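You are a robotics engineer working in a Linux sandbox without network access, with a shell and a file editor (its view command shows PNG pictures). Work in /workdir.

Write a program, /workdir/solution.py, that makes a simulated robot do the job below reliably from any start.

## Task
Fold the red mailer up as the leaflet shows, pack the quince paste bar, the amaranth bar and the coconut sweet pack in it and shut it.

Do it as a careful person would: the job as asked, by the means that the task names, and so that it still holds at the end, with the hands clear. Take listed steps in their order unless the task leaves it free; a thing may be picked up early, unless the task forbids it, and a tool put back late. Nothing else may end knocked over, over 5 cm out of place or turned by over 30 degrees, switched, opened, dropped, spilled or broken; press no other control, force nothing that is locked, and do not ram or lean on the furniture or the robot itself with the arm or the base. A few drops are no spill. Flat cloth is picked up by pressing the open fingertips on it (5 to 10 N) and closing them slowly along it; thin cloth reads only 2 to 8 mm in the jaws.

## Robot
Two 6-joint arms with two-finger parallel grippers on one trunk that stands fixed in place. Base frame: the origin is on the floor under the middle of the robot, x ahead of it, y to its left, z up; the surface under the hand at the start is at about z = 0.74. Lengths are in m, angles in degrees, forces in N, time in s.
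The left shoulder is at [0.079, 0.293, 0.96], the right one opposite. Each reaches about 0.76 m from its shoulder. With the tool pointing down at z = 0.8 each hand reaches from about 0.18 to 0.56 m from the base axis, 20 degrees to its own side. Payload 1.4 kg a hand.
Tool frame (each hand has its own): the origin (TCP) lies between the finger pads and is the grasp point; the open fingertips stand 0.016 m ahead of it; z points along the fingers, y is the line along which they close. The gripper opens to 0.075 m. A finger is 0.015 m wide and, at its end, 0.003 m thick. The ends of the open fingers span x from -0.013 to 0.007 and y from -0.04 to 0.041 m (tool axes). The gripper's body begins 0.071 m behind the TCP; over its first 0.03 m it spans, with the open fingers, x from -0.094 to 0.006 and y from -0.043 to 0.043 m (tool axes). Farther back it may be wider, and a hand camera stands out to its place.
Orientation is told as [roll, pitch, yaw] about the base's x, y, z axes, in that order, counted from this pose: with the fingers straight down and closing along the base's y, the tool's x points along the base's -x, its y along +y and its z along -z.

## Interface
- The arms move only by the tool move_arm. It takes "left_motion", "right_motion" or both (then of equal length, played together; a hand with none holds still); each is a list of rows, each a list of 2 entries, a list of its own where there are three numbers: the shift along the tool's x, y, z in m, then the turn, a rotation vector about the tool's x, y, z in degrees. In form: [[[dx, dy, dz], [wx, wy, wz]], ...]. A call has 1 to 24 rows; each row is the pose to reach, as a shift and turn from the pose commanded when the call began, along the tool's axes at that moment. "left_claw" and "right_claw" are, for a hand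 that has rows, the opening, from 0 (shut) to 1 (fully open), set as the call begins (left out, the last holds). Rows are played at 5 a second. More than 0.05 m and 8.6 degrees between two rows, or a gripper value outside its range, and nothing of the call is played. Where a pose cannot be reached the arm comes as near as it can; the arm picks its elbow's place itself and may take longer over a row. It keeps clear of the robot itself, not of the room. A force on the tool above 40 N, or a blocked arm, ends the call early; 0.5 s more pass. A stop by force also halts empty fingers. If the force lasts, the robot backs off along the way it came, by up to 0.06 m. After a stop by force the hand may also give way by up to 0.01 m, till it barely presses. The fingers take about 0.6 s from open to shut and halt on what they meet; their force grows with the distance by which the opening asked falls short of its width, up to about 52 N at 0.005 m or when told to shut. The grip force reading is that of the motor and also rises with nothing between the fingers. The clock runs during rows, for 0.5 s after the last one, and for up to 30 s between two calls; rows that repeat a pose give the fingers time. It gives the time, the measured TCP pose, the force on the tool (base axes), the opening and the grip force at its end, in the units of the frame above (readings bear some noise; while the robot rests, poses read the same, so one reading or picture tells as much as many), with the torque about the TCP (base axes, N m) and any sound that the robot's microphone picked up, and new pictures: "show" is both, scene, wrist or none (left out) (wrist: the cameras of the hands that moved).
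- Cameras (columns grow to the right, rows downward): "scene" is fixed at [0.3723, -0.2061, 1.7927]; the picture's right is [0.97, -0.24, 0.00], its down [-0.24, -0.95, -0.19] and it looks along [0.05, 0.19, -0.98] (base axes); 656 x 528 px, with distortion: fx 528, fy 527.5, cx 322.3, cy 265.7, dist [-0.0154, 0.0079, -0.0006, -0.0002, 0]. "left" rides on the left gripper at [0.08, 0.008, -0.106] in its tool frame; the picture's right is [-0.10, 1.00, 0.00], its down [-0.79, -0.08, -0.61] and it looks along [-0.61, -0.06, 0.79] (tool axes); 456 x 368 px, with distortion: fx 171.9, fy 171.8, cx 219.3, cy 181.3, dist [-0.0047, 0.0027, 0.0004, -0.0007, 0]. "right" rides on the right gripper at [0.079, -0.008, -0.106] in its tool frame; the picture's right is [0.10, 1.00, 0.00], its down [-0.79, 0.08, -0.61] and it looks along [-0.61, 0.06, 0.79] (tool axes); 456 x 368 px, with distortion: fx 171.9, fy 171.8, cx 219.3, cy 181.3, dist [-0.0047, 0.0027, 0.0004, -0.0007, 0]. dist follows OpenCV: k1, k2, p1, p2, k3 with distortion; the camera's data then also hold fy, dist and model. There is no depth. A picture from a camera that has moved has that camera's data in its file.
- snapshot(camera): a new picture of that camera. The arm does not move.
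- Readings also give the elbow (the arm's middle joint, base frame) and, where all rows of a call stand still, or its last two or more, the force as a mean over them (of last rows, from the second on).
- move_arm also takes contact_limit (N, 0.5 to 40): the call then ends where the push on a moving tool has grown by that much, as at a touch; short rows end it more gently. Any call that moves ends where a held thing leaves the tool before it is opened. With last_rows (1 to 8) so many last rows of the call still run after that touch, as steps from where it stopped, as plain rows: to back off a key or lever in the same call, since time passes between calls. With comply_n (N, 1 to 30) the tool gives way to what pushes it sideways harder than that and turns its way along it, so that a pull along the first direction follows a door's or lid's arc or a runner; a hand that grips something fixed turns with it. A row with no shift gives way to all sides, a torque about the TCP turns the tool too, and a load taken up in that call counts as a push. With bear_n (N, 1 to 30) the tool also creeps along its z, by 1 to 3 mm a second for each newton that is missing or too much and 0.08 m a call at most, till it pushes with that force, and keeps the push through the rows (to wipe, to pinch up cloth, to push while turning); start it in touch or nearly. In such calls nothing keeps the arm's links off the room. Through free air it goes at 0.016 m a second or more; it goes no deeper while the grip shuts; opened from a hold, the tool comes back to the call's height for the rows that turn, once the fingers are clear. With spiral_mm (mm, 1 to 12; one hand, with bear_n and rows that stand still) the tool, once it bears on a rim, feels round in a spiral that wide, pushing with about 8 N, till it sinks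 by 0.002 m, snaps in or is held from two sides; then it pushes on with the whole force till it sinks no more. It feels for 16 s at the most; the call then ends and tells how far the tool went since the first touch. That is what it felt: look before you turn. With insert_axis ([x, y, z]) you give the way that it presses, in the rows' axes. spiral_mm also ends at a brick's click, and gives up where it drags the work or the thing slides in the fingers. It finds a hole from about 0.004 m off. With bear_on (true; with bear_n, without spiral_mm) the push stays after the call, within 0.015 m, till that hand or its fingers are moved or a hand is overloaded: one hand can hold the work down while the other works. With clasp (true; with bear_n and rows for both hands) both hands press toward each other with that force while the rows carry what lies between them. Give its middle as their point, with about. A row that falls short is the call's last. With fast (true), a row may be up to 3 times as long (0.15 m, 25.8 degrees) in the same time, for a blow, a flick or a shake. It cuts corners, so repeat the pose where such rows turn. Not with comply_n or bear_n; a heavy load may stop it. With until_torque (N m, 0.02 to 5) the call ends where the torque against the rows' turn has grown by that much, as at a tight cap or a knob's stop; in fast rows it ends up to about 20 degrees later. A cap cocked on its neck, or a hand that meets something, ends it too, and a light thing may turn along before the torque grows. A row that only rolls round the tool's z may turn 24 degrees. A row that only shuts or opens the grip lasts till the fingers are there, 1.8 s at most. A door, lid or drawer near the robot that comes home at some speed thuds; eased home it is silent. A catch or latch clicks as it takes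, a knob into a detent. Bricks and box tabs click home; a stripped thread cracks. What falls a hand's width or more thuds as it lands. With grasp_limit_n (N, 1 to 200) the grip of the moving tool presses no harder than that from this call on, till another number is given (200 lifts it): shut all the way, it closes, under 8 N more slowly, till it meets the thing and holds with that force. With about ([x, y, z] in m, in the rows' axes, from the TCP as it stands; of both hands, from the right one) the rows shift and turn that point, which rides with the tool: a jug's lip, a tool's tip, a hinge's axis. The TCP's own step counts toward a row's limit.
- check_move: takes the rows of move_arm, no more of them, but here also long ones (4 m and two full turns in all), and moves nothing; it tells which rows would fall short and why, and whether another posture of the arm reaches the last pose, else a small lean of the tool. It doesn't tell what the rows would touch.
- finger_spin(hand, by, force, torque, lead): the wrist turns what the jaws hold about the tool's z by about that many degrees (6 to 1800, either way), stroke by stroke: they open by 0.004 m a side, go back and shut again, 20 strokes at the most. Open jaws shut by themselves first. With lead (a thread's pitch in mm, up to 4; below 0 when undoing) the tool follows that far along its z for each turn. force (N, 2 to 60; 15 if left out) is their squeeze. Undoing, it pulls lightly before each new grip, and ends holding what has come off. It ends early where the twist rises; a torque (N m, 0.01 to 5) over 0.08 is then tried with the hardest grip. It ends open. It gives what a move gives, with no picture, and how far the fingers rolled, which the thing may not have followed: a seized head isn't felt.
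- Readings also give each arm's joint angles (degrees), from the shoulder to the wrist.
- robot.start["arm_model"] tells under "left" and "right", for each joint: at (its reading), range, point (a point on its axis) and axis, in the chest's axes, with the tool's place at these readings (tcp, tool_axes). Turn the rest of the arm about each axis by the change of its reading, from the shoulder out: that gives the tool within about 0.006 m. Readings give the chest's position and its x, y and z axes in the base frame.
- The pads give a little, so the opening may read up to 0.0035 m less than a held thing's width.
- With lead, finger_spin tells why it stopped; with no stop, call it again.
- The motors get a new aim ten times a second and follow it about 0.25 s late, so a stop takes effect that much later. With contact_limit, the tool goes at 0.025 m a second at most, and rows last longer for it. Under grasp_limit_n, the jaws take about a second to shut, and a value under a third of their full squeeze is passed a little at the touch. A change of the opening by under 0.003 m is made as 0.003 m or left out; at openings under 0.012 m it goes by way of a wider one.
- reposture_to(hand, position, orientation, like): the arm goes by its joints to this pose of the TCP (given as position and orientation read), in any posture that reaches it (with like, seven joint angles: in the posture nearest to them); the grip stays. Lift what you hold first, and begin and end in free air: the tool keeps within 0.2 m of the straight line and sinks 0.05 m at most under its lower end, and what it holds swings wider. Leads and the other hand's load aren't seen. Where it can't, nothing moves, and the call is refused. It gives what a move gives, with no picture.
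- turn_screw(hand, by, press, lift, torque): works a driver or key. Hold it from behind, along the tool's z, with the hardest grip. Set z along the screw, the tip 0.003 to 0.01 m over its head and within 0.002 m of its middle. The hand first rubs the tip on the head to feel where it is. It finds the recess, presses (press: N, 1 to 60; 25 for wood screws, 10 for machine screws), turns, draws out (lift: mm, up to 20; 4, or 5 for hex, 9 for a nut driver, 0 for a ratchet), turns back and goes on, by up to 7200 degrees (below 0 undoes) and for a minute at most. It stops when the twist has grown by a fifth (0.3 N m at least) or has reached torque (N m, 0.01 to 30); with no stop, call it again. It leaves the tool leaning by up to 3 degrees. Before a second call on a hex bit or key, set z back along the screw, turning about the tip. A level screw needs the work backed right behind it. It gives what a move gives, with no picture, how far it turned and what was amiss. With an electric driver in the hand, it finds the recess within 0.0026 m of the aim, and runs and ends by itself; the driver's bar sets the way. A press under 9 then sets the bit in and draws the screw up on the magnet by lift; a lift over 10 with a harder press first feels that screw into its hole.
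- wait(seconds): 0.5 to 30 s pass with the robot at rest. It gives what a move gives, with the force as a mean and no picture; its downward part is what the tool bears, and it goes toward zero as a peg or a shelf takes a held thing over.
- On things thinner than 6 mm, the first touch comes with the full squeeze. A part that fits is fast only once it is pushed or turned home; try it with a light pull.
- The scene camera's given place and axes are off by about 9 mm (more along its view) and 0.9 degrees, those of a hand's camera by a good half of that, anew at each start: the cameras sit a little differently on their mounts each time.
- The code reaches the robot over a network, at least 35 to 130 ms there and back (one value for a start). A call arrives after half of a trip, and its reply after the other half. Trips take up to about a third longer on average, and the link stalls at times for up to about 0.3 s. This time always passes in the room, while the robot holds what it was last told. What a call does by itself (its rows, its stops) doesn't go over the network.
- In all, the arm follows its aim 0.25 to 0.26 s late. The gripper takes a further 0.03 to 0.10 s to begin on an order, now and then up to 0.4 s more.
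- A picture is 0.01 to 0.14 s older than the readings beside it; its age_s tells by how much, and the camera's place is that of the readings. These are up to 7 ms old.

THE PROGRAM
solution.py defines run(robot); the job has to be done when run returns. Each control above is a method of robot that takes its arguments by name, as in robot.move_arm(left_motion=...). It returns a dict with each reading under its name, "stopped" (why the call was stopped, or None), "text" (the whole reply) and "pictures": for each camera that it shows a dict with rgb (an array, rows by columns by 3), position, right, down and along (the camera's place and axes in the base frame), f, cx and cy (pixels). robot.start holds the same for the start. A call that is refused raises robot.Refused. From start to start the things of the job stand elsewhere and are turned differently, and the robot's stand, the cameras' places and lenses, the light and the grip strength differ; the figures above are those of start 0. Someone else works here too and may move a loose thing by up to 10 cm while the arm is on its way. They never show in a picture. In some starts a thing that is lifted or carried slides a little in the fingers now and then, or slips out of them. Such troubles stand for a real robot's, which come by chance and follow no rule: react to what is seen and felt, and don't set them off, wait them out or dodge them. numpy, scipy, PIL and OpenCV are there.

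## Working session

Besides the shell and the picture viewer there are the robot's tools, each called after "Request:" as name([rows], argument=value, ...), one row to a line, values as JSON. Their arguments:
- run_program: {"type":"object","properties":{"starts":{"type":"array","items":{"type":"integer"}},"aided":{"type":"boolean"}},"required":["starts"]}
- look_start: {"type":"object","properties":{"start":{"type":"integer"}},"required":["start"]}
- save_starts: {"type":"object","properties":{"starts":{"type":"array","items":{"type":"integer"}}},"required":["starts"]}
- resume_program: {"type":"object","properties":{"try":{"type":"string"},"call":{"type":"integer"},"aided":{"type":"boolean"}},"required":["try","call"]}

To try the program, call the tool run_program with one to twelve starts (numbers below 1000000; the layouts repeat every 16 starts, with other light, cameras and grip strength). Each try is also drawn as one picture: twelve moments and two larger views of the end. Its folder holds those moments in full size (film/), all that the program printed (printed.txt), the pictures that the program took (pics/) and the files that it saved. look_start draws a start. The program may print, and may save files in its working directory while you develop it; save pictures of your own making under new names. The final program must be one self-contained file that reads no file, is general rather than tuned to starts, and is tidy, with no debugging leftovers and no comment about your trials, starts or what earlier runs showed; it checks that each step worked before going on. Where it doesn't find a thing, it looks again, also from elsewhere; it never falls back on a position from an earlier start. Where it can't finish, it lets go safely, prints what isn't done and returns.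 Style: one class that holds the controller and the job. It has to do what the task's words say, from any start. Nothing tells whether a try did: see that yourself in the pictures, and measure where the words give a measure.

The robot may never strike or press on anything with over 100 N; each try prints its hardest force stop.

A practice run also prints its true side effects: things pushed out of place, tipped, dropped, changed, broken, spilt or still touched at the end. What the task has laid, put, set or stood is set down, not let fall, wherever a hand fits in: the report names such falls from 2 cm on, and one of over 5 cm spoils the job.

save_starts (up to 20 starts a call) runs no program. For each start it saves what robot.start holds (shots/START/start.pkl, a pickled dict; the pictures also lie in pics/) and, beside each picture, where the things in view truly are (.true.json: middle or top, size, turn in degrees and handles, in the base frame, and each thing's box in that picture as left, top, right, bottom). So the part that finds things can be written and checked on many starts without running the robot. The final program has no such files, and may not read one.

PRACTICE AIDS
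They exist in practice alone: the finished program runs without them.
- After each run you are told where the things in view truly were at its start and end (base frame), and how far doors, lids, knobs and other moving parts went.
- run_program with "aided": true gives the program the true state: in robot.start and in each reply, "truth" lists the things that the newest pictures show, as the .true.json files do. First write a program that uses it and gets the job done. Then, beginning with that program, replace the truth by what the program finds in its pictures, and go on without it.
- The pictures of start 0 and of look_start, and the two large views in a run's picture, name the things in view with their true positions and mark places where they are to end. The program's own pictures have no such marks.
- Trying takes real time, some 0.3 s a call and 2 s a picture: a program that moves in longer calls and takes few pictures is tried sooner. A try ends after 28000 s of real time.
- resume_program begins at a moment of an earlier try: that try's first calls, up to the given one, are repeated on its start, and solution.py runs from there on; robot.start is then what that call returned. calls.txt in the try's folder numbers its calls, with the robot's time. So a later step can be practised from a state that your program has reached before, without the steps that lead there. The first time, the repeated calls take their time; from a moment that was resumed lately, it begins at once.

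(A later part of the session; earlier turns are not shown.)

```bash
cd /workdir && cat dev/core.py dev/control.py dev/eyes.py
```

```text
import contextlib
import itertools
import math
import re
import numpy as np
import cv2
from scipy.spatial.transform import Rotation

HANDS = ('left', 'right')
CAMERAS = ('scene', *HANDS)
SIDE = {'left': -1, 'right': 1}
TABLE = 740.
DOWN = np.diag([-1., 1., -1.])
MIRROR = np.diag([1., -1., 1.])
LOW = np.array([-148., -88, 2, -88, 2, -118])
HIGH = np.array([173., 118, 175, 88, 178, 118])
TIP = np.array([0, 0, 13.])
UP = np.array([0, 0, 1.])


def rot(axis, deg):
    c, s = math.cos(math.radians(deg)), math.sin(math.radians(deg))
    return np.array({'x': [[1, 0, 0], [0, c, -s], [0, s, c]], 'y': [[c, 0, s], [0, 1, 0], [-s, 0, c]],
                     'z': [[c, -s, 0], [s, c, 0], [0, 0, 1]]}[axis])


def spin(vector):
    return cv2.Rodrigues(np.radians(np.array(vector, float)))[0]


def unspin(R):
    return np.degrees(cv2.Rodrigues(np.array(R))[0].ravel())


def wrap(deg):
    return (deg + 180) % 360 - 180


def heading(deg):
    return rot('z', deg)[:, 0]


def tool(yaw, tilt=0., toward=0.):
    """Tool axes: camera side facing `yaw`, then the fingers swung from straight down by `tilt` toward `toward`."""
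    return rot('z', toward) @ rot('y', -tilt) @ rot('z', yaw + 180 - toward) @ DOWN


def forward(hand, q):
    """Place of the fingertips' middle (z from the table) and the tool's axes."""
    turn = rot('z', q[0])
    pitch = turn @ rot('y', q[1] + q[2] + q[3] - 180)
    R = pitch @ rot('x', 90 - q[4]) @ rot('z', -q[5]) @ DOWN
    p = ([60, -300, 960 - TABLE] + turn @ ([20, 0, 0] + rot('y', q[1]) @ [0, 0, 264] + rot('y', q[1] + q[2] - 90) @ [245, 0, 60])
         + pitch @ [0, 0, -74] + R @ [44, 0, 179.3])
    return (MIRROR @ p, MIRROR @ R @ MIRROR) if hand == 'left' else (p, R)


def inverse(hand, p, R):
    """Joint angles for a pose, and the room left to the nearest limit (degrees; below 0: out of reach)."""
    if hand == 'left':
        p, R = MIRROR @ p, MIRROR @ R @ MIRROR
    w = p - R @ [44, 0, 179.3] - [60, -300, 960 - TABLE]
    q1 = math.degrees(math.atan2(w[1], w[0]))
    M = rot('z', -q1) @ R @ DOWN
    pitch = math.atan2(M[0, 2], M[2, 2])
    r, z = math.hypot(w[0], w[1]) - 20 + 74 * math.sin(pitch), w[2] + 74 * math.cos(pitch)
    upper, fore, span = 264, math.hypot(245, 60), math.hypot(r, z)
    bend = math.acos(min(1, max(-1, (span ** 2 - upper ** 2 - fore ** 2) / (2 * upper * fore))))
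    q2 = math.degrees(math.atan2(r, z) - math.atan2(fore * math.sin(bend), upper + fore * math.cos(bend)))
    q3 = math.degrees(bend + math.atan2(60, 245))
    q = np.array([q1, q2, q3, math.degrees(pitch) + 180 - q2 - q3, 90 + math.degrees(math.asin(min(1, max(-1, M[1, 2])))),
                  -math.degrees(math.atan2(M[1, 0], M[1, 1]))])
    return q, min((q - LOW).min(), (HIGH - q).min(), (upper + fore - 6 - span) / 2)


def bearing(hand, p):
    """Direction and distance from the hand's shoulder to a point."""
    x, y = p[0] - 60, p[1] + 300 * SIDE[hand]
    return math.degrees(math.atan2(y, x)), math.hypot(x, y)


def trunk_gap(p, R):
    """How far the hand's camera, body and wrist stay from the plate that carries the shoulders."""
    bulk = p + np.array([(80, 0, -122), (-60, 0, -115), (-44, 0, -180), (-44, 0, -220)]) @ R.T
    return (np.linalg.norm(bulk - np.clip(bulk, (-300, -400, 120), (150, 400, 190)), axis=1) - (22, 50, 35, 35)).min()


def finger(p, R, side, opening):
    """Pose of the hand whose finger on `side` has its tip's inner edge at p."""
    return np.array(p, float) - R[:, 1] * np.sign(R[:, 1] @ side) * opening / 2, R
from sight import *


class Core:
    def __init__(self, robot):
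        self.robot, self.troubles = robot, (RuntimeError, robot.Refused)
        self.offset = {h: np.zeros(6) for h in HANDS}
        self.stand = {h: np.zeros(3) for h in HANDS}
        self.rig, self.rig_weight, self.touches = np.zeros(36), np.diag(1 / RIG_SLACK), []
        self.gains = {camera: colour_gain(robot.start['pictures'][camera]) for camera in CAMERAS}
        self.box, self.bend = placed(0, 0, 0), dict.fromkeys(NAMES[1:], 0.)
        self.edge, self.station, self.facing, self.bare, self.sweets = 0., 400., -90., None, {}
        self.clicks, self.locked, self.views = 0, set(), []
        self.note(robot.start)
        self.sent = {h: self.reading(h) for h in HANDS}

    def note(self, reply):
        if 'left_position' in reply:
            self.state = reply
        self.clicks += sum(line.count('click') for line in reply['text'].splitlines() if line.startswith('heard'))
        return reply

    def reading(self, hand):
        R = Rotation.from_euler('xyz', self.state[hand + '_orientation'], degrees=True).as_matrix() @ DOWN
        return np.array(self.state[hand + '_position']) * 1000 - TABLE * UP + R @ TIP, R

    def opening(self, hand):
        return self.state[hand + '_opening'] * 1000

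    def force(self, hand):
        return np.array(self.state.get(hand + '_mean force', self.state[hand + '_ft_force']))

    def resync(self):
        """Pressing and stops shift the commanded pose. At rest in free air the readings tell where it lies."""
        for hand in HANDS:
            (p, R), (q, S) = self.reading(hand), self.sent[hand]
            if np.linalg.norm(p - q) > 2.5 or np.linalg.norm(unspin(R.T @ S)) > .8:
                self.sent[hand] = p, R

    def corrected(self, hand, pose):
        p, R = forward(hand, inverse(hand, *pose)[0] + self.offset[hand])
        return p + self.stand[hand], R

    def where(self, hand):
        return self.corrected(hand, self.reading(hand))

    def aim(self, hand):
        return self.corrected(hand, self.sent[hand])

    def world(self, p, R):
        return self.box[0] @ p + self.box[1], self.box[0] @ R

    def local(self, p, R):
        return self.box[0].T @ (p - self.box[1]), self.box[0].T @ R

    def joints(self, hand, pose):
        """Joint readings that bring the hand to a true pose, and the room they leave."""
        q, room = inverse(hand, pose[0] - self.stand[hand], pose[1])
        q = q - self.offset[hand]
        stretch = min(room, 0) if (q + self.offset[hand] > LOW).all() and (q + self.offset[hand] < HIGH).all() else 0
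        return q, min((q - LOW).min(), (HIGH - q).min(), q[2] - 26) + stretch

    def solve(self, hand, pose):
        """Joint readings for a pose, with the fingers leaning away from the shoulder where the reach calls for it."""
        p, R = pose
        axis = np.cross(R[:, 2], heading(bearing(hand, p - 180 * R[:, 2])[0]))
        for lean in range(26):
            q, room = self.joints(hand, (p, spin(lean * axis) @ R))
            if room > 1.5:
                return q
        raise RuntimeError(f'the {hand} hand cannot reach {p.round()}')

    def ease(self, rows, stride):
        """Puts in further rows wherever a hand would step farther than a row may."""
        last, eased = {h: inverse(h, *self.sent[h])[0] for h in rows}, {h: [] for h in rows}
        for row in zip(*rows.values()):
            steps = [(forward(h, last[h]), forward(h, q)) for h, q in zip(rows, row)]
            size = max(max(np.linalg.norm(a[0] - b[0]) / 47.5, np.linalg.norm(unspin(a[1].T @ b[1])) / 8.4) for a, b in steps) / stride
            parts = 1 if size <= 1 else math.ceil(size * 1.25)
            for h, q in zip(rows, row):
                eased[h] += [last[h] + (q - last[h]) * (k + 1) / parts for k in range(parts)]
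                last[h] = q
        return eased

    def play(self, rows, claws=None, again=3, **options):
        """Plays rows of joint readings, a list for each moving hand. Tells whether all of them ran."""
        rows = self.ease(rows, 2.9 if options.get('fast') else 1.)
        count = max(map(len, rows.values()))
        for first in range(0, count, 24):
            args, ends = dict(options), {}
            for hand, qs in rows.items():
                p0, R0 = self.sent[hand]
                poses = [forward(hand, q) for q in qs[first:first + 24]]
                args[hand + '_motion'] = [[(R0.T @ (p - R @ TIP - p0 + R0 @ TIP) / 1000).tolist(), unspin(R0.T @ R).tolist()]
                                          for p, R in poses]
                ends[hand] = poses[-1]
                if claws and claws.get(hand) is not None:
                    args[hand + '_claw'] = min(1., claws[hand] / 75)
            reply = self.note(self.robot.move_arm(**args))
            if reply['stopped'] or 'out of reach' in reply['text']:
                waiting = {hand: [inverse(hand, *self.sent[hand])[0]] * count for hand in HANDS}
                self.sent.update({hand: self.reading(hand) for hand in (HANDS if reply['stopped'] else rows)})
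                let_slip = re.search(r'row (\d+)[^\n]*left the tool', reply['text'])
                return bool(let_slip and again) and self.play(
                    {hand: qs[min(count, first + int(let_slip[1])) - 1:] for hand, qs in (waiting | rows).items()}, claws, again - 1, **options)
            self.sent.update(ends)
        return True

    def move(self, paths, step=30., turn=7.5, hold=0, claws=None, **options):
        """Takes each hand along straight lines through its poses (table frame), the hands keeping step."""
        legs = max(map(len, paths.values()))
        paths = {h: [self.aim(h)] + (list(P) + list(P[-1:]) * legs)[:legs] for h, P in paths.items()}
        rows = {h: [] for h in paths}
        for i in range(legs):
            turns = {h: unspin(P[i + 1][1] @ P[i][1].T) for h, P in paths.items()}
            n = max(1, math.ceil(max(max(np.linalg.norm(P[i + 1][0] - P[i][0]) / step, np.linalg.norm(turns[h]) / turn)
                                     for h, P in paths.items()) - 1e-3))
            for h, P in paths.items():
                for k in np.arange(1, n + 1) / n:
                    rows[h].append(self.solve(h, (P[i][0] + k * (P[i + 1][0] - P[i][0]), spin(k * turns[h]) @ P[i][1])))
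        return self.play({h: qs + qs[-1:] * hold for h, qs in rows.items()}, claws, **options)

    def both(self, paths, **options):
        """Moves hands together through poses given in the box's frame."""
        paths = {h: [self.world(np.array(p, float), R) for p, R in P] for h, P in paths.items()}
        if not self.move(paths, **options):
            self.insist({h: P[-1] for h, P in paths.items()})

    def insist(self, goals):
        for hand, (p, _) in goals.items():
            if np.linalg.norm(self.where(hand)[0] - p) > 25:
                raise RuntimeError(f'the {hand} hand was stopped on its way')

    def go(self, hand, *poses, claw=None, **options):
        self.both({hand: poses}, claws={hand: claw}, **options)

    def grip(self, hand, width, limit=200, hold=2):
        return self.move({hand: [self.aim(hand)]}, hold=hold, claws={hand: width}, grasp_limit_n=limit)

    def shift(self, hand, by, **options):
        p, R = self.aim(hand)
        return self.move({hand: [(p + by, R)]}, **options)

    def swing(self, goals, claws=None, hold=0):
        """Takes hands to poses (table frame) by their joints, through free air."""
        ends = {h: (inverse(h, *self.sent[h])[0], self.solve(h, pose)) for h, pose in goals.items()}
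        for n in range(1, 80):
            rows = {h: [a + (b - a) * k / n for k in range(n + 1)] for h, (a, b) in ends.items()}
            poses = [[forward(h, q) for q in qs] for h, qs in rows.items()]
            if all(np.linalg.norm(a[0] - b[0]) < 70 and np.linalg.norm(unspin(a[1].T @ b[1])) < 15
                   for P in poses for a, b in zip(P, P[1:])):
                break
        if not self.play({h: qs[1:] + qs[-1:] * hold for h, qs in rows.items()}, claws, fast=True, grasp_limit_n=200):
            self.insist(goals)

    def reach(self, goals, claws):
        self.swing({h: self.world(np.array(p, float), R) for h, (p, R) in goals.items()}, claws)

    def dwell(self, seconds):
        self.note(self.robot.wait(seconds=seconds))
from control import *

CENTROID = np.array([0, 55., 0])
MIDDLE = np.array([400., 0, 0])
TOUR = (((270, -360, 190), 70), ((240, -130, 300), 70), ((250, -220, 190), -40), ((500, -200, 200), -10))


class Eyes(Core):
    def view(self, camera):
        view = make_view(self.note(self.robot.snapshot(camera=camera))['pictures'][camera], self.gains[camera])
        view.update(camera=camera, joints=camera in HANDS and inverse(camera, *self.reading(camera))[0])
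        view['R'], view['t'] = camera_pose(self.rig, view)
        return view

    def peer(self, eye, target, twist=0., cameras=CAMERAS):
        """Opens the hands, takes the right one's camera to `eye` and the left one's opposite, and gives the pictures."""
        poses = {h: glance(np.multiply(eye, (1, SIDE[h], 1)), target[h] if isinstance(target, dict) else target, twist * SIDE[h])
                 for h in HANDS}
        self.swing(poses, dict.fromkeys(HANDS, 75), hold=2)
        self.resync()
        return [self.view(camera) for camera in cameras]

    def rest(self, cameras=CAMERAS):
        return self.peer((235, -365, 245), MIDDLE + 50 * UP, cameras=cameras)

    def peer_aside(self, x=430):
        return self.peer((260, -330, 290), {h: (x, -SIDE[h] * 400, 0) for h in HANDS})

    def adjust(self, views=()):
        """Fits the errors of the arms and the cameras, and the flat blank's pose, to pictures of it and to touches.
        Tells whether most of the pictures agree."""
        def misfit(x):
            Rb, tb = placed(*x[36:])
            out = [self.rig_weight @ (x[:36] - self.rig), (x[36:] - figures(self.box)) / 100]
            for view, R, t, weight in seen:
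                Rc, tc = camera_pose(x[:36], view)
                out.append(weight @ np.r_[Rb @ t + tb - tc, unspin(Rb @ R @ Rc.T)])
            for hand, q, opening, height in self.touches:
                p, R = true_pose(x, hand, q)
                out.append([p[2] - np.abs(R[2, :2]) @ (6.5, 3 + opening / 2) - height])
            return np.concatenate(out)
        x = np.r_[self.rig, figures(self.box)]
        for reaches in ((16, 12, 9, 6, 4, 3, 2.5), (6, 4, 3, 2.5, 2.5)):
            box, seen = placed(*x[36:]), []
            for view in views:
                view['R'], view['t'] = camera_pose(x[:36], view)
                if reaches[0] > 6:
                    aim_view(view, outlines(self.bend, box))
                fit = fit_model([view], self.bend, box, [0] * 6, {}, [[25, 25, 25, 5, 5, 5]], reaches)
                if fit['found'][:, 1].sum() > 30 and fit['found'][:, 1].mean() > .6:
                    spread = fit['spread'][6:, 6:] * .2 + np.diag([.3] * 3 + [.01] * 3) * (view['camera'] != 'scene')
                    seen.append((view, box[0].T @ view['R'], box[0].T @ (view['t'] - box[1]), np.linalg.inv(np.linalg.cholesky(spread))))
            result = least_squares(misfit, x, loss='soft_l1', f_scale=1.5, x_scale=np.r_[RIG_SLACK, 5, 5, 1], ftol=1e-4, max_nfev=25)
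            x = result.x
        errors = np.linalg.norm(result.fun[39:39 + 6 * len(seen)].reshape(-1, 6), axis=1);self.dbg=(errors,result.fun[39+6*len(seen):])
        agreed = (errors < 8).sum() >= .7 * len(views)
        if agreed:
            self.rig, self.box, self.touches = x[:36], placed(*x[36:]), []
            self.rig_weight = np.linalg.inv(np.linalg.cholesky(np.linalg.inv(result.jac.T @ result.jac)[:36, :36]))
            for hand in HANDS:
                self.offset[hand], self.stand[hand] = arm_errors(self.rig, hand)[:2]
        for view in views:
            view['R'], view['t'] = camera_pose(self.rig, view)
        return agreed

    def touched(self, hand, height):
        """Notes that a fingertip now rests on something this high."""
        self.touches.append((hand, inverse(hand, *self.reading(hand))[0], self.opening(hand), height))

    def centroid(self):
        return self.box[0] @ CENTROID + self.box[1]

    def calibrate(self):
        """Finds the flat blank and looks at it from all round, to learn where the hands and cameras truly are."""
        for _ in range(3):
            views = self.rest()
            self.box = placed(*find_blank(views)[0])
            for eye, twist in TOUR:
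                views += self.peer(eye, (self.centroid() + MIDDLE) / 2, twist, HANDS)
            if self.adjust(views):
                return views
        raise RuntimeError('the flat mailer was not found')

    def spot(self, views, name, near=None):
        """Notes where the pictures show a sweet on the table, near a place if one is given. Tells whether they do."""
        area = (CELL_X > self.edge) & (CELL_X < self.edge + 470)
        if near is not None:
            area &= np.hypot(CELL_X - near[0], CELL_Y - near[1]) < 130
        self.sweets[name] = find_sweet(views, name, area)
        return self.sweets[name] is not None

    def seek(self, name):
        """Looks round the table for a sweet."""
        for look in (self.peer_aside, self.rest, lambda: self.peer((400, -200, 260), MIDDLE + (150, 0, 0)), lambda: self.peer_aside(300)):
            if self.spot(look(), name):
                return
        raise RuntimeError(f'the {name} was not found')

    def boxed(self, name):
        """Where the last pictures show a sweet in the box, as (u, v, its turn from lying along v), or None."""
        x, y, yaw = figures(self.box)
        found = find_sweet([through_opening(view, self.bend, self.box) for view in self.views], name,
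                           np.hypot(CELL_X - x, CELL_Y - y) < 85, CARD)
        return None if found is None else (*self.local(found * (1, 1, 0), np.eye(3))[0][:2], wrap(2 * (found[2] - yaw - 90)) / 2)

    def look(self, **expected):
        """Finds the box's pose and the angles of its creases, of which those named may have been turned as given."""
        for peer in (self.rest, lambda: self.peer((300, -330, 330), MIDDLE + 60 * UP)):
            self.views = self.peer((330, -305, 110), self.box[1] + 60 * UP, cameras=HANDS) if expected.get('lid', 0) > 60 else []
            self.views += peer()
            if self.judge(self.views, expected):
                return
        raise RuntimeError('the mailer was not recognised')

    def judge(self, views, expected):
        """Fits the model to pictures from several first guesses and keeps the best fit. Tells whether it is a good one."""
        expected = {name: angle for name, angle in expected.items() if name not in self.locked}
        slacks = {name: 10 if name in expected else 4 for name, angle in self.bend.items()
                  if (abs(angle) > 3 or name in expected) and name not in self.locked}
        free = [name for name in expected if not any(part in name for part in ('top', 'inner'))]
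        hoped = dict(self.bend, **expected)

        def fitted(angles, box):
            fit = fit_model([dict(view) for view in views], angles, box, [10, 10, 0, 0, 0, 4], slacks, [[.7] * 3 + [.15] * 3] * len(views))
            return dict(fit, score=silhouette(views, fit['angles'], fit['box']) + 2 * fit['found'][:, 1].sum())
        fits = [fitted(hoped, self.box)] + [fitted(*rough_fit(views, angles, self.box, free)) for angles in (hoped, self.bend)]
        best = max(fits, key=lambda fit: fit['score']);self.fits=fits
        if best['found'][:, 1].mean() < .7:
            x, y, yaw = figures(self.box)
            places = [placed(x + dx, y + dy, yaw + turn) for dx in range(-120, 121, 30) for dy in range(-120, 121, 30) for turn in (-30, 0, 30)]
            for angles in (hoped, self.bend):
                fits.append(fitted(*rough_fit(views, angles, max(places, key=lambda box: silhouette(views, angles, box)), free)))
            best = max(fits, key=lambda fit: fit['score'])
        self.fit=best
        if best['found'][:, 1].mean() < .55:
            return False
        self.bend, self.box = best['angles'], best['box']
        return True
```

```bash
cd /workdir && sed -n 1,270p dev/job.py
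```

```text
from eyes import *

PRESS_SPOTS = np.array([(u, v, 0.) for u, v in [(0, -80), (0, 0), (0, 90), (0, 170), (0, 250)] + [
    (s * u, v) for s in (1, -1) for u, v in [(185, 0), (110, 0), (70, -80), (70, 90), (85, 185)]]])
INLAND = cv2.erode(np.uint8(CHART >= 0), np.ones((41, 41)), borderValue=0)
SLOTS = dict(zip(SWEETS, (52, -52, 0)))
SIDE_FOLDED = {'outer': 90, 'top': 80, 'inner': 100, 'front ear': 90, 'back ear': 90}
OTHER = dict(zip(HANDS, HANDS[::-1]))


def upright(hand, p):
    """A pose with the fingers down, or as near to that as the reach allows."""
    toward, far = bearing(hand, p)
    return p, tool(180, min(40., max(0., far - 400) / 4), toward)


class Job(Eyes):
    def stroke(self, course, spots):
        """The poses of both hands, as far as they can follow a course from these two spots and stay on the card."""
        poses = []
        for (R, t), (lagging, origin) in course:
            tips = spots @ R.T + t
            cells = np.clip((((tips - origin) @ lagging)[:, :2] + (230, 125)) * 2, 0, (919, 839)).astype(int)
            pair = {h: upright(h, p) for h, p in zip(HANDS, tips)}
            if (tips[0, 1] - tips[1, 1] < 130 or tips[:, 0].min() < max(self.edge + 25, 240) or not INLAND[cells[:, 1], cells[:, 0]].all()
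                    or any(self.joints(h, pose)[1] < 6 for h, pose in pair.items())):
                break
            poses.append(pair)
        return poses

    def slide(self, shift, turn):
        """Slides the flat blank under two pressing hands. They slip on it, so they go farther than it is to go."""
        centre, now = self.centroid(), figures(self.box)[2]
        far = np.linalg.norm(shift)

        def pose(k, slip):
            R = rot('z', now + k * (turn + slip * (.7 * turn + np.clip(2 * turn, -9, 9))))
            return R, centre + k * (shift + slip * (.4 * shift + min(far, 8) * unit(shift))) - R @ CENTROID
        course = [(pose(k, 1), pose(k, 0)) for k in np.linspace(0, 1, int(far / 16 + abs(turn) / 4.5) + 4)]
        pairs = [np.array([a, b]) for a in PRESS_SPOTS for b in PRESS_SPOTS if 190 < np.linalg.norm(a - b) < 340]
        poses = max((self.stroke(course, pair) for pair in pairs), key=lambda P: len(P) and
                    len(P) - max(bearing(h, pair[h][0])[1] for pair in P for h in HANDS) / 500);print('stroke',len(poses),len(course),shift.round(),round(turn))
        if len(poses) < 2:
            raise RuntimeError('the hands cannot reach the flat mailer')
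        self.swing({h: (p + 70 * UP, R) for h, (p, R) in poses[0].items()}, dict.fromkeys(HANDS, 0))
        self.move({h: [(p + 14 * UP, R)] for h, (p, R) in poses[0].items()})
        self.move({h: [self.aim(h)] for h in HANDS}, hold=12, bear_n=4);self.show('left','down');self.show('right','down')
        for hand in HANDS:
            self.touched(hand, CARD)
        self.sent = {h: self.reading(h) for h in HANDS}
        low = {h: self.where(h)[0][2] - 1.5 for h in HANDS}
        self.move({h: [(pair[h][0] + low[h] * UP, pair[h][1]) for pair in poses[1:]] for h in HANDS}, hold=2, bear_n=4)
        self.sent = {h: self.reading(h) for h in HANDS}
        self.move({h: [(self.aim(h)[0] + 70 * UP, self.aim(h)[1])] for h in HANDS})

    def lay_out(self):
        """Brings the flat blank in front of the robot, its lid to one side."""
        for _ in range(12):
            views = self.rest()
            self.box = placed(*find_blank(views)[0]);self.compare('flat')
            shift, turn = (self.station, 0, 0) - self.centroid(), wrap(-2 * figures(self.box)[2]) / 2
            if np.linalg.norm(shift) < 22 and abs(turn) < 8:
                return
            self.slide(shift, turn * (np.linalg.norm(shift) < 90))
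        raise RuntimeError('the flat mailer could not be slid into place')

    def nip(self, hand, edge, out, camera):
        """Starts a flat flap: one finger hooks its edge, the other bears on the card inside the crease, and the hand rolls."""
        inward = -heading(out)

        def pose(tilt, reach, z):
            return finger(np.array([*edge, z]) + reach * inward, tool(camera, tilt, out), inward, 75)
        self.reach({hand: pose(-3.5, 69, 45)}, {hand: 75})
        self.go(hand, pose(-3.5, 69, 12))
        self.go(hand, pose(-3.5, 69, 1), pose(-3.5, 84, 1), pose(-3.5, 80, -10), step=10)
        self.show(hand,'press')
        self.go(hand, pose(-3.5, 82, -10), claw=0, hold=2, grasp_limit_n=12)
        self.show(hand,'shut')
        self.go(hand, *[pose(t, 86 + t * .2, -11 - t * .2) for t in (4, 11, 18, 25, 32)])
        self.show(hand,'rolled')
        p, R = self.local(*self.where(hand))
        self.go(hand, (p + 25 * UP, R), pose(-3.5, 69, 40), claw=75, grasp_limit_n=200)

    def start_flaps(self, fore, aft):
        for hand, name, v in ((fore, 'front', -117), (aft, 'tuck', 284)):
            if self.bend[name] < 7:
                self.nip(hand, (30 * SIDE[fore], v), math.copysign(90, v), 90 + 90 * SIDE[fore])

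    def on(self, panel, u, v, **bent):
        """A point of a panel in the box's frame, with the creases as last seen but for those given."""
        R, t = panel_frames(dict(self.bend, **bent), (np.eye(3), np.zeros(3)))[panel]
        return R @ [u, v, 0] + t

    def astray(self):
        """How far the box has to be shifted and turned to stand before the robot, its lid away."""
        return (self.station, 0, 0) - self.box[1], wrap(self.facing - figures(self.box)[2])

    def squared(self):
        shift, turn = self.astray()
        return np.linalg.norm(shift / (14, 25, 1)) < 1 and abs(turn) < 6

    def carry(self):
        """Takes the box by its front wall and slides it to its place."""
        (shift, turn), now = self.astray(), figures(self.box)[2]
        course = [(rot('z', now + k * turn), self.box[1] + k * shift) for k in np.linspace(0, 1, 11)]

        def follow(hand, p, R):
            rooms = [self.joints(hand, (B @ p + t, B @ R))[1] for B, t in course]
            return next((k for k, room in enumerate(rooms) if room < 4), len(rooms)), R[2, 2] < -.99, min(rooms)
        grips = [(h, np.array([u, -59 - 36 * math.sin(math.radians(tilt)), 38]), tool(camera, tilt, 90))
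                 for h in HANDS for u in (-40, 40) for camera in (0, 180) for tilt in (15, 0, -12)]
        hand, p, R = max(grips, key=lambda grip: follow(*grip))
        steps, over = follow(hand, p, R)[0], self.on('front', p[0], -117)
        if steps < 2:
            raise RuntimeError('the front wall is out of reach')
        if self.local(*self.aim(hand))[0][1] > 120:
            self.reach({hand: ([p[0], 170, 275], R)}, {hand: 36})
            self.go(hand, ([p[0], -40, 268], R), (over + 50 * UP, R), step=45)
        else:
            self.reach({hand: (over + 50 * UP, R)}, {hand: 36})
        self.go(hand, (over + 20 * UP, R), ((over + p) / 2 * (1, 1, 0) + 38 * UP, R))
        self.go(hand, (p, R), claw=0, hold=4, grasp_limit_n=25);self.show(hand,'pinched')
        self.move({hand: [(B @ p + t, B @ R) for B, t in course[1:steps]]}, hold=1)
        self.box = course[steps - 1];self.show(hand,'turned')
        self.go(hand, (p, R), (over + 50 * UP, R), claw=50, grasp_limit_n=200, step=20)
        if steps < 7:
            self.go(hand, ([p[0], -60, 268], R), step=45)

    def raise_back(self, fore, aft):
        camera, behind = 90 + 90 * SIDE[fore], heading(90)
        holder = tool(camera, 43, 90)

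        def lifter(v, z, tilt=55, opening=75):
            return finger([0, v, z], tool(camera, tilt, -90), behind, opening)

        def swept(angle, radius=170, *grip):
            return lifter(*(rot('x', angle) @ [0, radius, 0] + [0, 59, 0])[1:], *grip)
        self.reach({fore: ([0, -30, 50], holder), aft: lifter(296, 40)}, {fore: 0, aft: 75})
        self.both({fore: [([0, -30, z], holder) for z in (10, -14)], aft: [lifter(296, z) for z in (14, 5)]}, step=15, hold=1)
        self.go(aft, lifter(284, 5), lifter(272, 6), lifter(258, 10), swept(8, 197), swept(22, 196), swept(38, 194), step=45);self.show(aft,'in')
        self.go(aft, swept(20, 197, 60), lifter(254, 11, 70), lifter(206, 11, 72), swept(22, 150, 72), step=45);self.show(aft,'in')
        self.go(aft, *[swept(a, 150, min(72, 102 - a), 24) for a in range(22, 107, 14)], claw=24, step=45);self.show(aft,'swept')
        self.go(aft, swept(106, 156, -4), swept(104, 159, 35), swept(106, 157, 67), swept(114, 135, 72), swept(116, 90, 72), claw=75, step=45)
        self.show(aft,'mid');self.show(fore)
        self.go(aft, swept(120, 70, 70, 0), swept(128, 50, 66, 0), swept(141, 47, 50, 0), swept(158, 46, 34, 0), claw=0, step=15)
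        for _ in range(6):
            self.show(aft,'deep')
            (p, R), high = self.aim(aft), self.where(aft)[0][2] - 21
            if high < 1 or np.linalg.norm(self.force(aft)) > 31:
                break
            self.shift(aft, min(6., 1.8 * high) * R[:, 2], step=3.1)
        self.dwell(10);self.show(aft,'top')
        self.go(aft, swept(135, 44, 45, 0), lifter(50, 44, 55, 0), lifter(70, 46, 70, 0), lifter(120, 50, 70, 0), step=20);self.show(aft,'off')
        self.both({aft: [([0, 210, 90], tool(camera, 50, -90))], fore: [([0, -45, 60], holder)]}, step=45)

    def raise_front(self, fore, aft):
        camera, far = 90 + 90 * SIDE[fore], SIDE[fore]
        holder = tool(camera, 15, camera + 180)

        def pusher(out, z, tilt=55, opening=24):
            return finger([-28 * far, -59 - out, z], tool(camera, tilt, 90), heading(-90), opening)
        self.reach({aft: ([-25 * far, 170, 275], holder), fore: pusher(69, 60)}, {fore: 24, aft: 0})
        self.go(aft, ([-25 * far, -20, 270], holder), ([-25 * far, -20, 70], holder), step=45)
        self.both({aft: [([-25 * far, 6, z], holder) for z in (10, -6)], fore: [pusher(69, z) for z in (14, 5)]}, step=15, hold=1)
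        self.go(fore, *[pusher(*p) for p in ((57, 5), (38, 7), (36, 18), (33, 30), (24, 42), (10, 50), (-12, 49))], step=15);self.show(fore,'up')
        self.go(fore, *[pusher(*p) for p in ((10, 48), (34, 34), (62, 44))])
        self.go(fore, pusher(55, 36, 56, 0), claw=0)
        self.go(fore, *[pusher(out, z, 56, 0) for out, z in ((36, 33), (24, 43), (10, 50), (-6, 50), (-22, 43), (-39, 31))], step=15)
        self.dwell(4);self.show(fore,'top')
        self.go(fore, *[pusher(out, z, 56, 0) for out, z in ((-10, 45), (30, 38), (70, 90))])
        self.go(aft, ([-25 * far, -20, 90], holder), ([-25 * far, -20, 270], holder), ([-25 * far, 170, 275], holder), step=45)

    def inward(self, hand, tilt=28):
        """The hand's axes with its camera outward and its fingers leaning in toward the box's middle."""
        return tool(90 - 90 * SIDE[hand], tilt, 90 + 90 * SIDE[hand])

    def fold_ears(self, hand, other):
        s = SIDE[hand]
        slant, level = tool(90 + 125 * s, 42, 90 + 60 * s), tool(270, 58, 90 + 90 * s)

        def on_ear(wall, angle, aside=(0, 0, 0)):
            name, give = f'{hand} {wall} ear', np.interp(angle, (-20, 10, 60, 100), (0, 18, 18, 5))
            p = self.on(name, s * 137, 85 if wall == 'back' else -85, **{name: angle, wall: self.bend[wall] + give})
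            return np.array([p[0], p[1], max(p[2], 27)]) + aside, slant
        outside = (s * 60, 0, 50)
        self.reach({other: ([-s * 55, -10, 90], self.inward(other)), hand: on_ear('front', -35, outside)}, {hand: 0, other: 0})
        self.both({other: [([-s * 55, -10, z], self.inward(other)) for z in (15, 5, -4)], hand: [on_ear('front', -35)]});self.show(other,'hold')
        behind = [([s * u, v, z], level) for u, v, z in ((200, 60, 60), (185, 118, 45), (122, 118, 27), (128, 55, 27))]
        for wall, approach, first in (('front', [], -15), ('back', behind, 50)):
            self.go(hand, *approach, *[on_ear(wall, a) for a in np.linspace(first, 130, int((130 - first) / 20) + 1)], step=30)
            self.dwell(2);self.show(hand,wall)
            self.go(hand, on_ear(wall, 90), on_ear(wall, 55), on_ear(wall, 55, outside))
        self.go(other, ([-s * 45, -10, 90], self.inward(other)))

    def beside(self, hand, u, z, tilt, opening, lean=24, v=-15):
        """The pose that has the tip of the hand's outer finger at (u, z), the jaws across a side wall."""
        s = SIDE[hand]
        return finger([s * u, v, z], tool(270, tilt, 90 + 90 * s) @ rot('y', -lean), [s, 0, -.5], opening)

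    def take_front(self, hand):
        """Pinches the front wall on the hand's own side and holds it upright."""
        s, R = SIDE[hand], self.inward(hand)
        top = self.on('front', s * 55, -117)
        self.go(hand, (top + 25 * UP, R), ([s * 55, (top[1] - 59) / 2, 35], R), ([s * 55, -61, 35], R), claw=36, grasp_limit_n=200)
        self.go(hand, ([s * 55, -59, 35], R), claw=0, hold=3)

    def let_go(self, hand):
        p, R = self.local(*self.where(hand))
        self.go(hand, (p, R), (p, R), (p + 75 * UP, R), claw=36, grasp_limit_n=200)

    def crease_side(self, hand, other):
        s, holder = SIDE[hand], self.inward(other)

        def at(u, z, lean=24):
            return self.beside(hand, u, z, 55, 48, lean, -32)

        def around(u, z, radius, angle, lean=24):
            return at(*(np.array([u, z]) + radius * heading(angle)[:2]), lean=lean)
        self.reach({other: ([-s * 55, -70, 110], holder), hand: at(238, 40, 0)}, {hand: 48, other: 36})
        self.take_front(other);self.show(other,'pinch')
        if self.bend[f'{hand} outer'] > 25:
            return
        self.both({other: [([-s * 55, -55, 68], rot('x', -10) @ holder)], hand: [at(238, 8, 0)]}, step=20, hold=1);self.show(other,'lift')
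        self.go(hand, at(170, 8, 0), step=15);self.show(hand,'under')
        self.go(other, ([-s * 55, -59, 32], holder), step=15);self.show(hand,'lowered')
        self.go(hand, *[around(98, 0, radius, a, min(24, a / 2)) for radius, a in ((74, 16), (75, 32), (77, 50))], step=20);self.show(hand,'half')
        self.go(hand, around(98, 0, 80, 70), around(98, 0, 86, 90), step=20);self.show(hand,'up')
        self.go(hand, *[around(90, 58, 44, a) for a in (95, 120, 145, 165)], step=20)
        self.show(hand,'over')
        self.go(hand, at(70, 98), at(120, 100), at(168, 80))
        self.show(hand,'off')

    def roll_side(self, hand):
        def at(*args):
            return self.beside(hand, *args)
        self.go(hand, at(168, 75, 75, 75), at(165, 48, 75, 75), claw=75)
        self.go(hand, at(99, 48, 75, 75), step=20);self.show(hand,'backed')
        self.go(hand, at(99, 48, 68, 52), at(99, 48, 0, 52), claw=52);self.show(hand,'rolled')
        self.go(hand, at(99, 35, 0, 40), claw=40, step=8);self.show(hand,'down')
        self.go(hand, at(99, 22, 0, 33), at(99, 11, 0, 33), claw=33, step=8);self.show(hand,'down')
        self.clicks = 0
        for _ in range(4):
            if self.opening(hand) > 11:
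                self.go(hand, at(100, 11, 0, 26), claw=26, hold=1)
                self.go(hand, at(99, 12, 0, 9), at(99, 15, 0, 9), claw=0, grasp_limit_n=200, hold=3);self.show(hand,'shut')
            if self.clicks < 2 and self.opening(hand) <= 11:
                self.go(hand, at(104, 20, 0, 20), at(104, 32, 0, 20), claw=20, hold=1)
                self.go(hand, at(99, 32, 0, 9), claw=0, grasp_limit_n=16, hold=3)
                self.go(hand, at(99, 17, 0, 9), step=4);self.show(hand,'drag')
            if self.clicks >= 2:
                break
        self.go(hand, at(110, 28, 0, 30), at(110, 100, 0, 30), claw=30, grasp_limit_n=200)

    def fold_side(self, hand):
        self.crease_side(hand, OTHER[hand])
        self.roll_side(hand)
        if self.clicks >= 2:
            folded = {f'{hand} {name}': angle for name, angle in SIDE_FOLDED.items()} | {'front': 89, 'back': 89}
            self.bend.update(folded)
            self.locked.update(folded)
        self.let_go(OTHER[hand])

    def fold_wing(self, hand, other):
        lid, hinge = rot('x', self.bend['back'] + self.bend['lid'] - 90), self.on('lid', 0, 116.9)

        def at(u, ahead, opening=48, up=60, hand=hand, tilt=66):
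            return finger(hinge + lid @ [SIDE[hand] * u, -ahead, up], lid @ self.inward(hand, tilt), lid @ [0, -1, 0], opening)

        def holder(back, opening):
            return at(46 + .82 * back, opening / 2, opening, 88 + .57 * back, other, 55)
```

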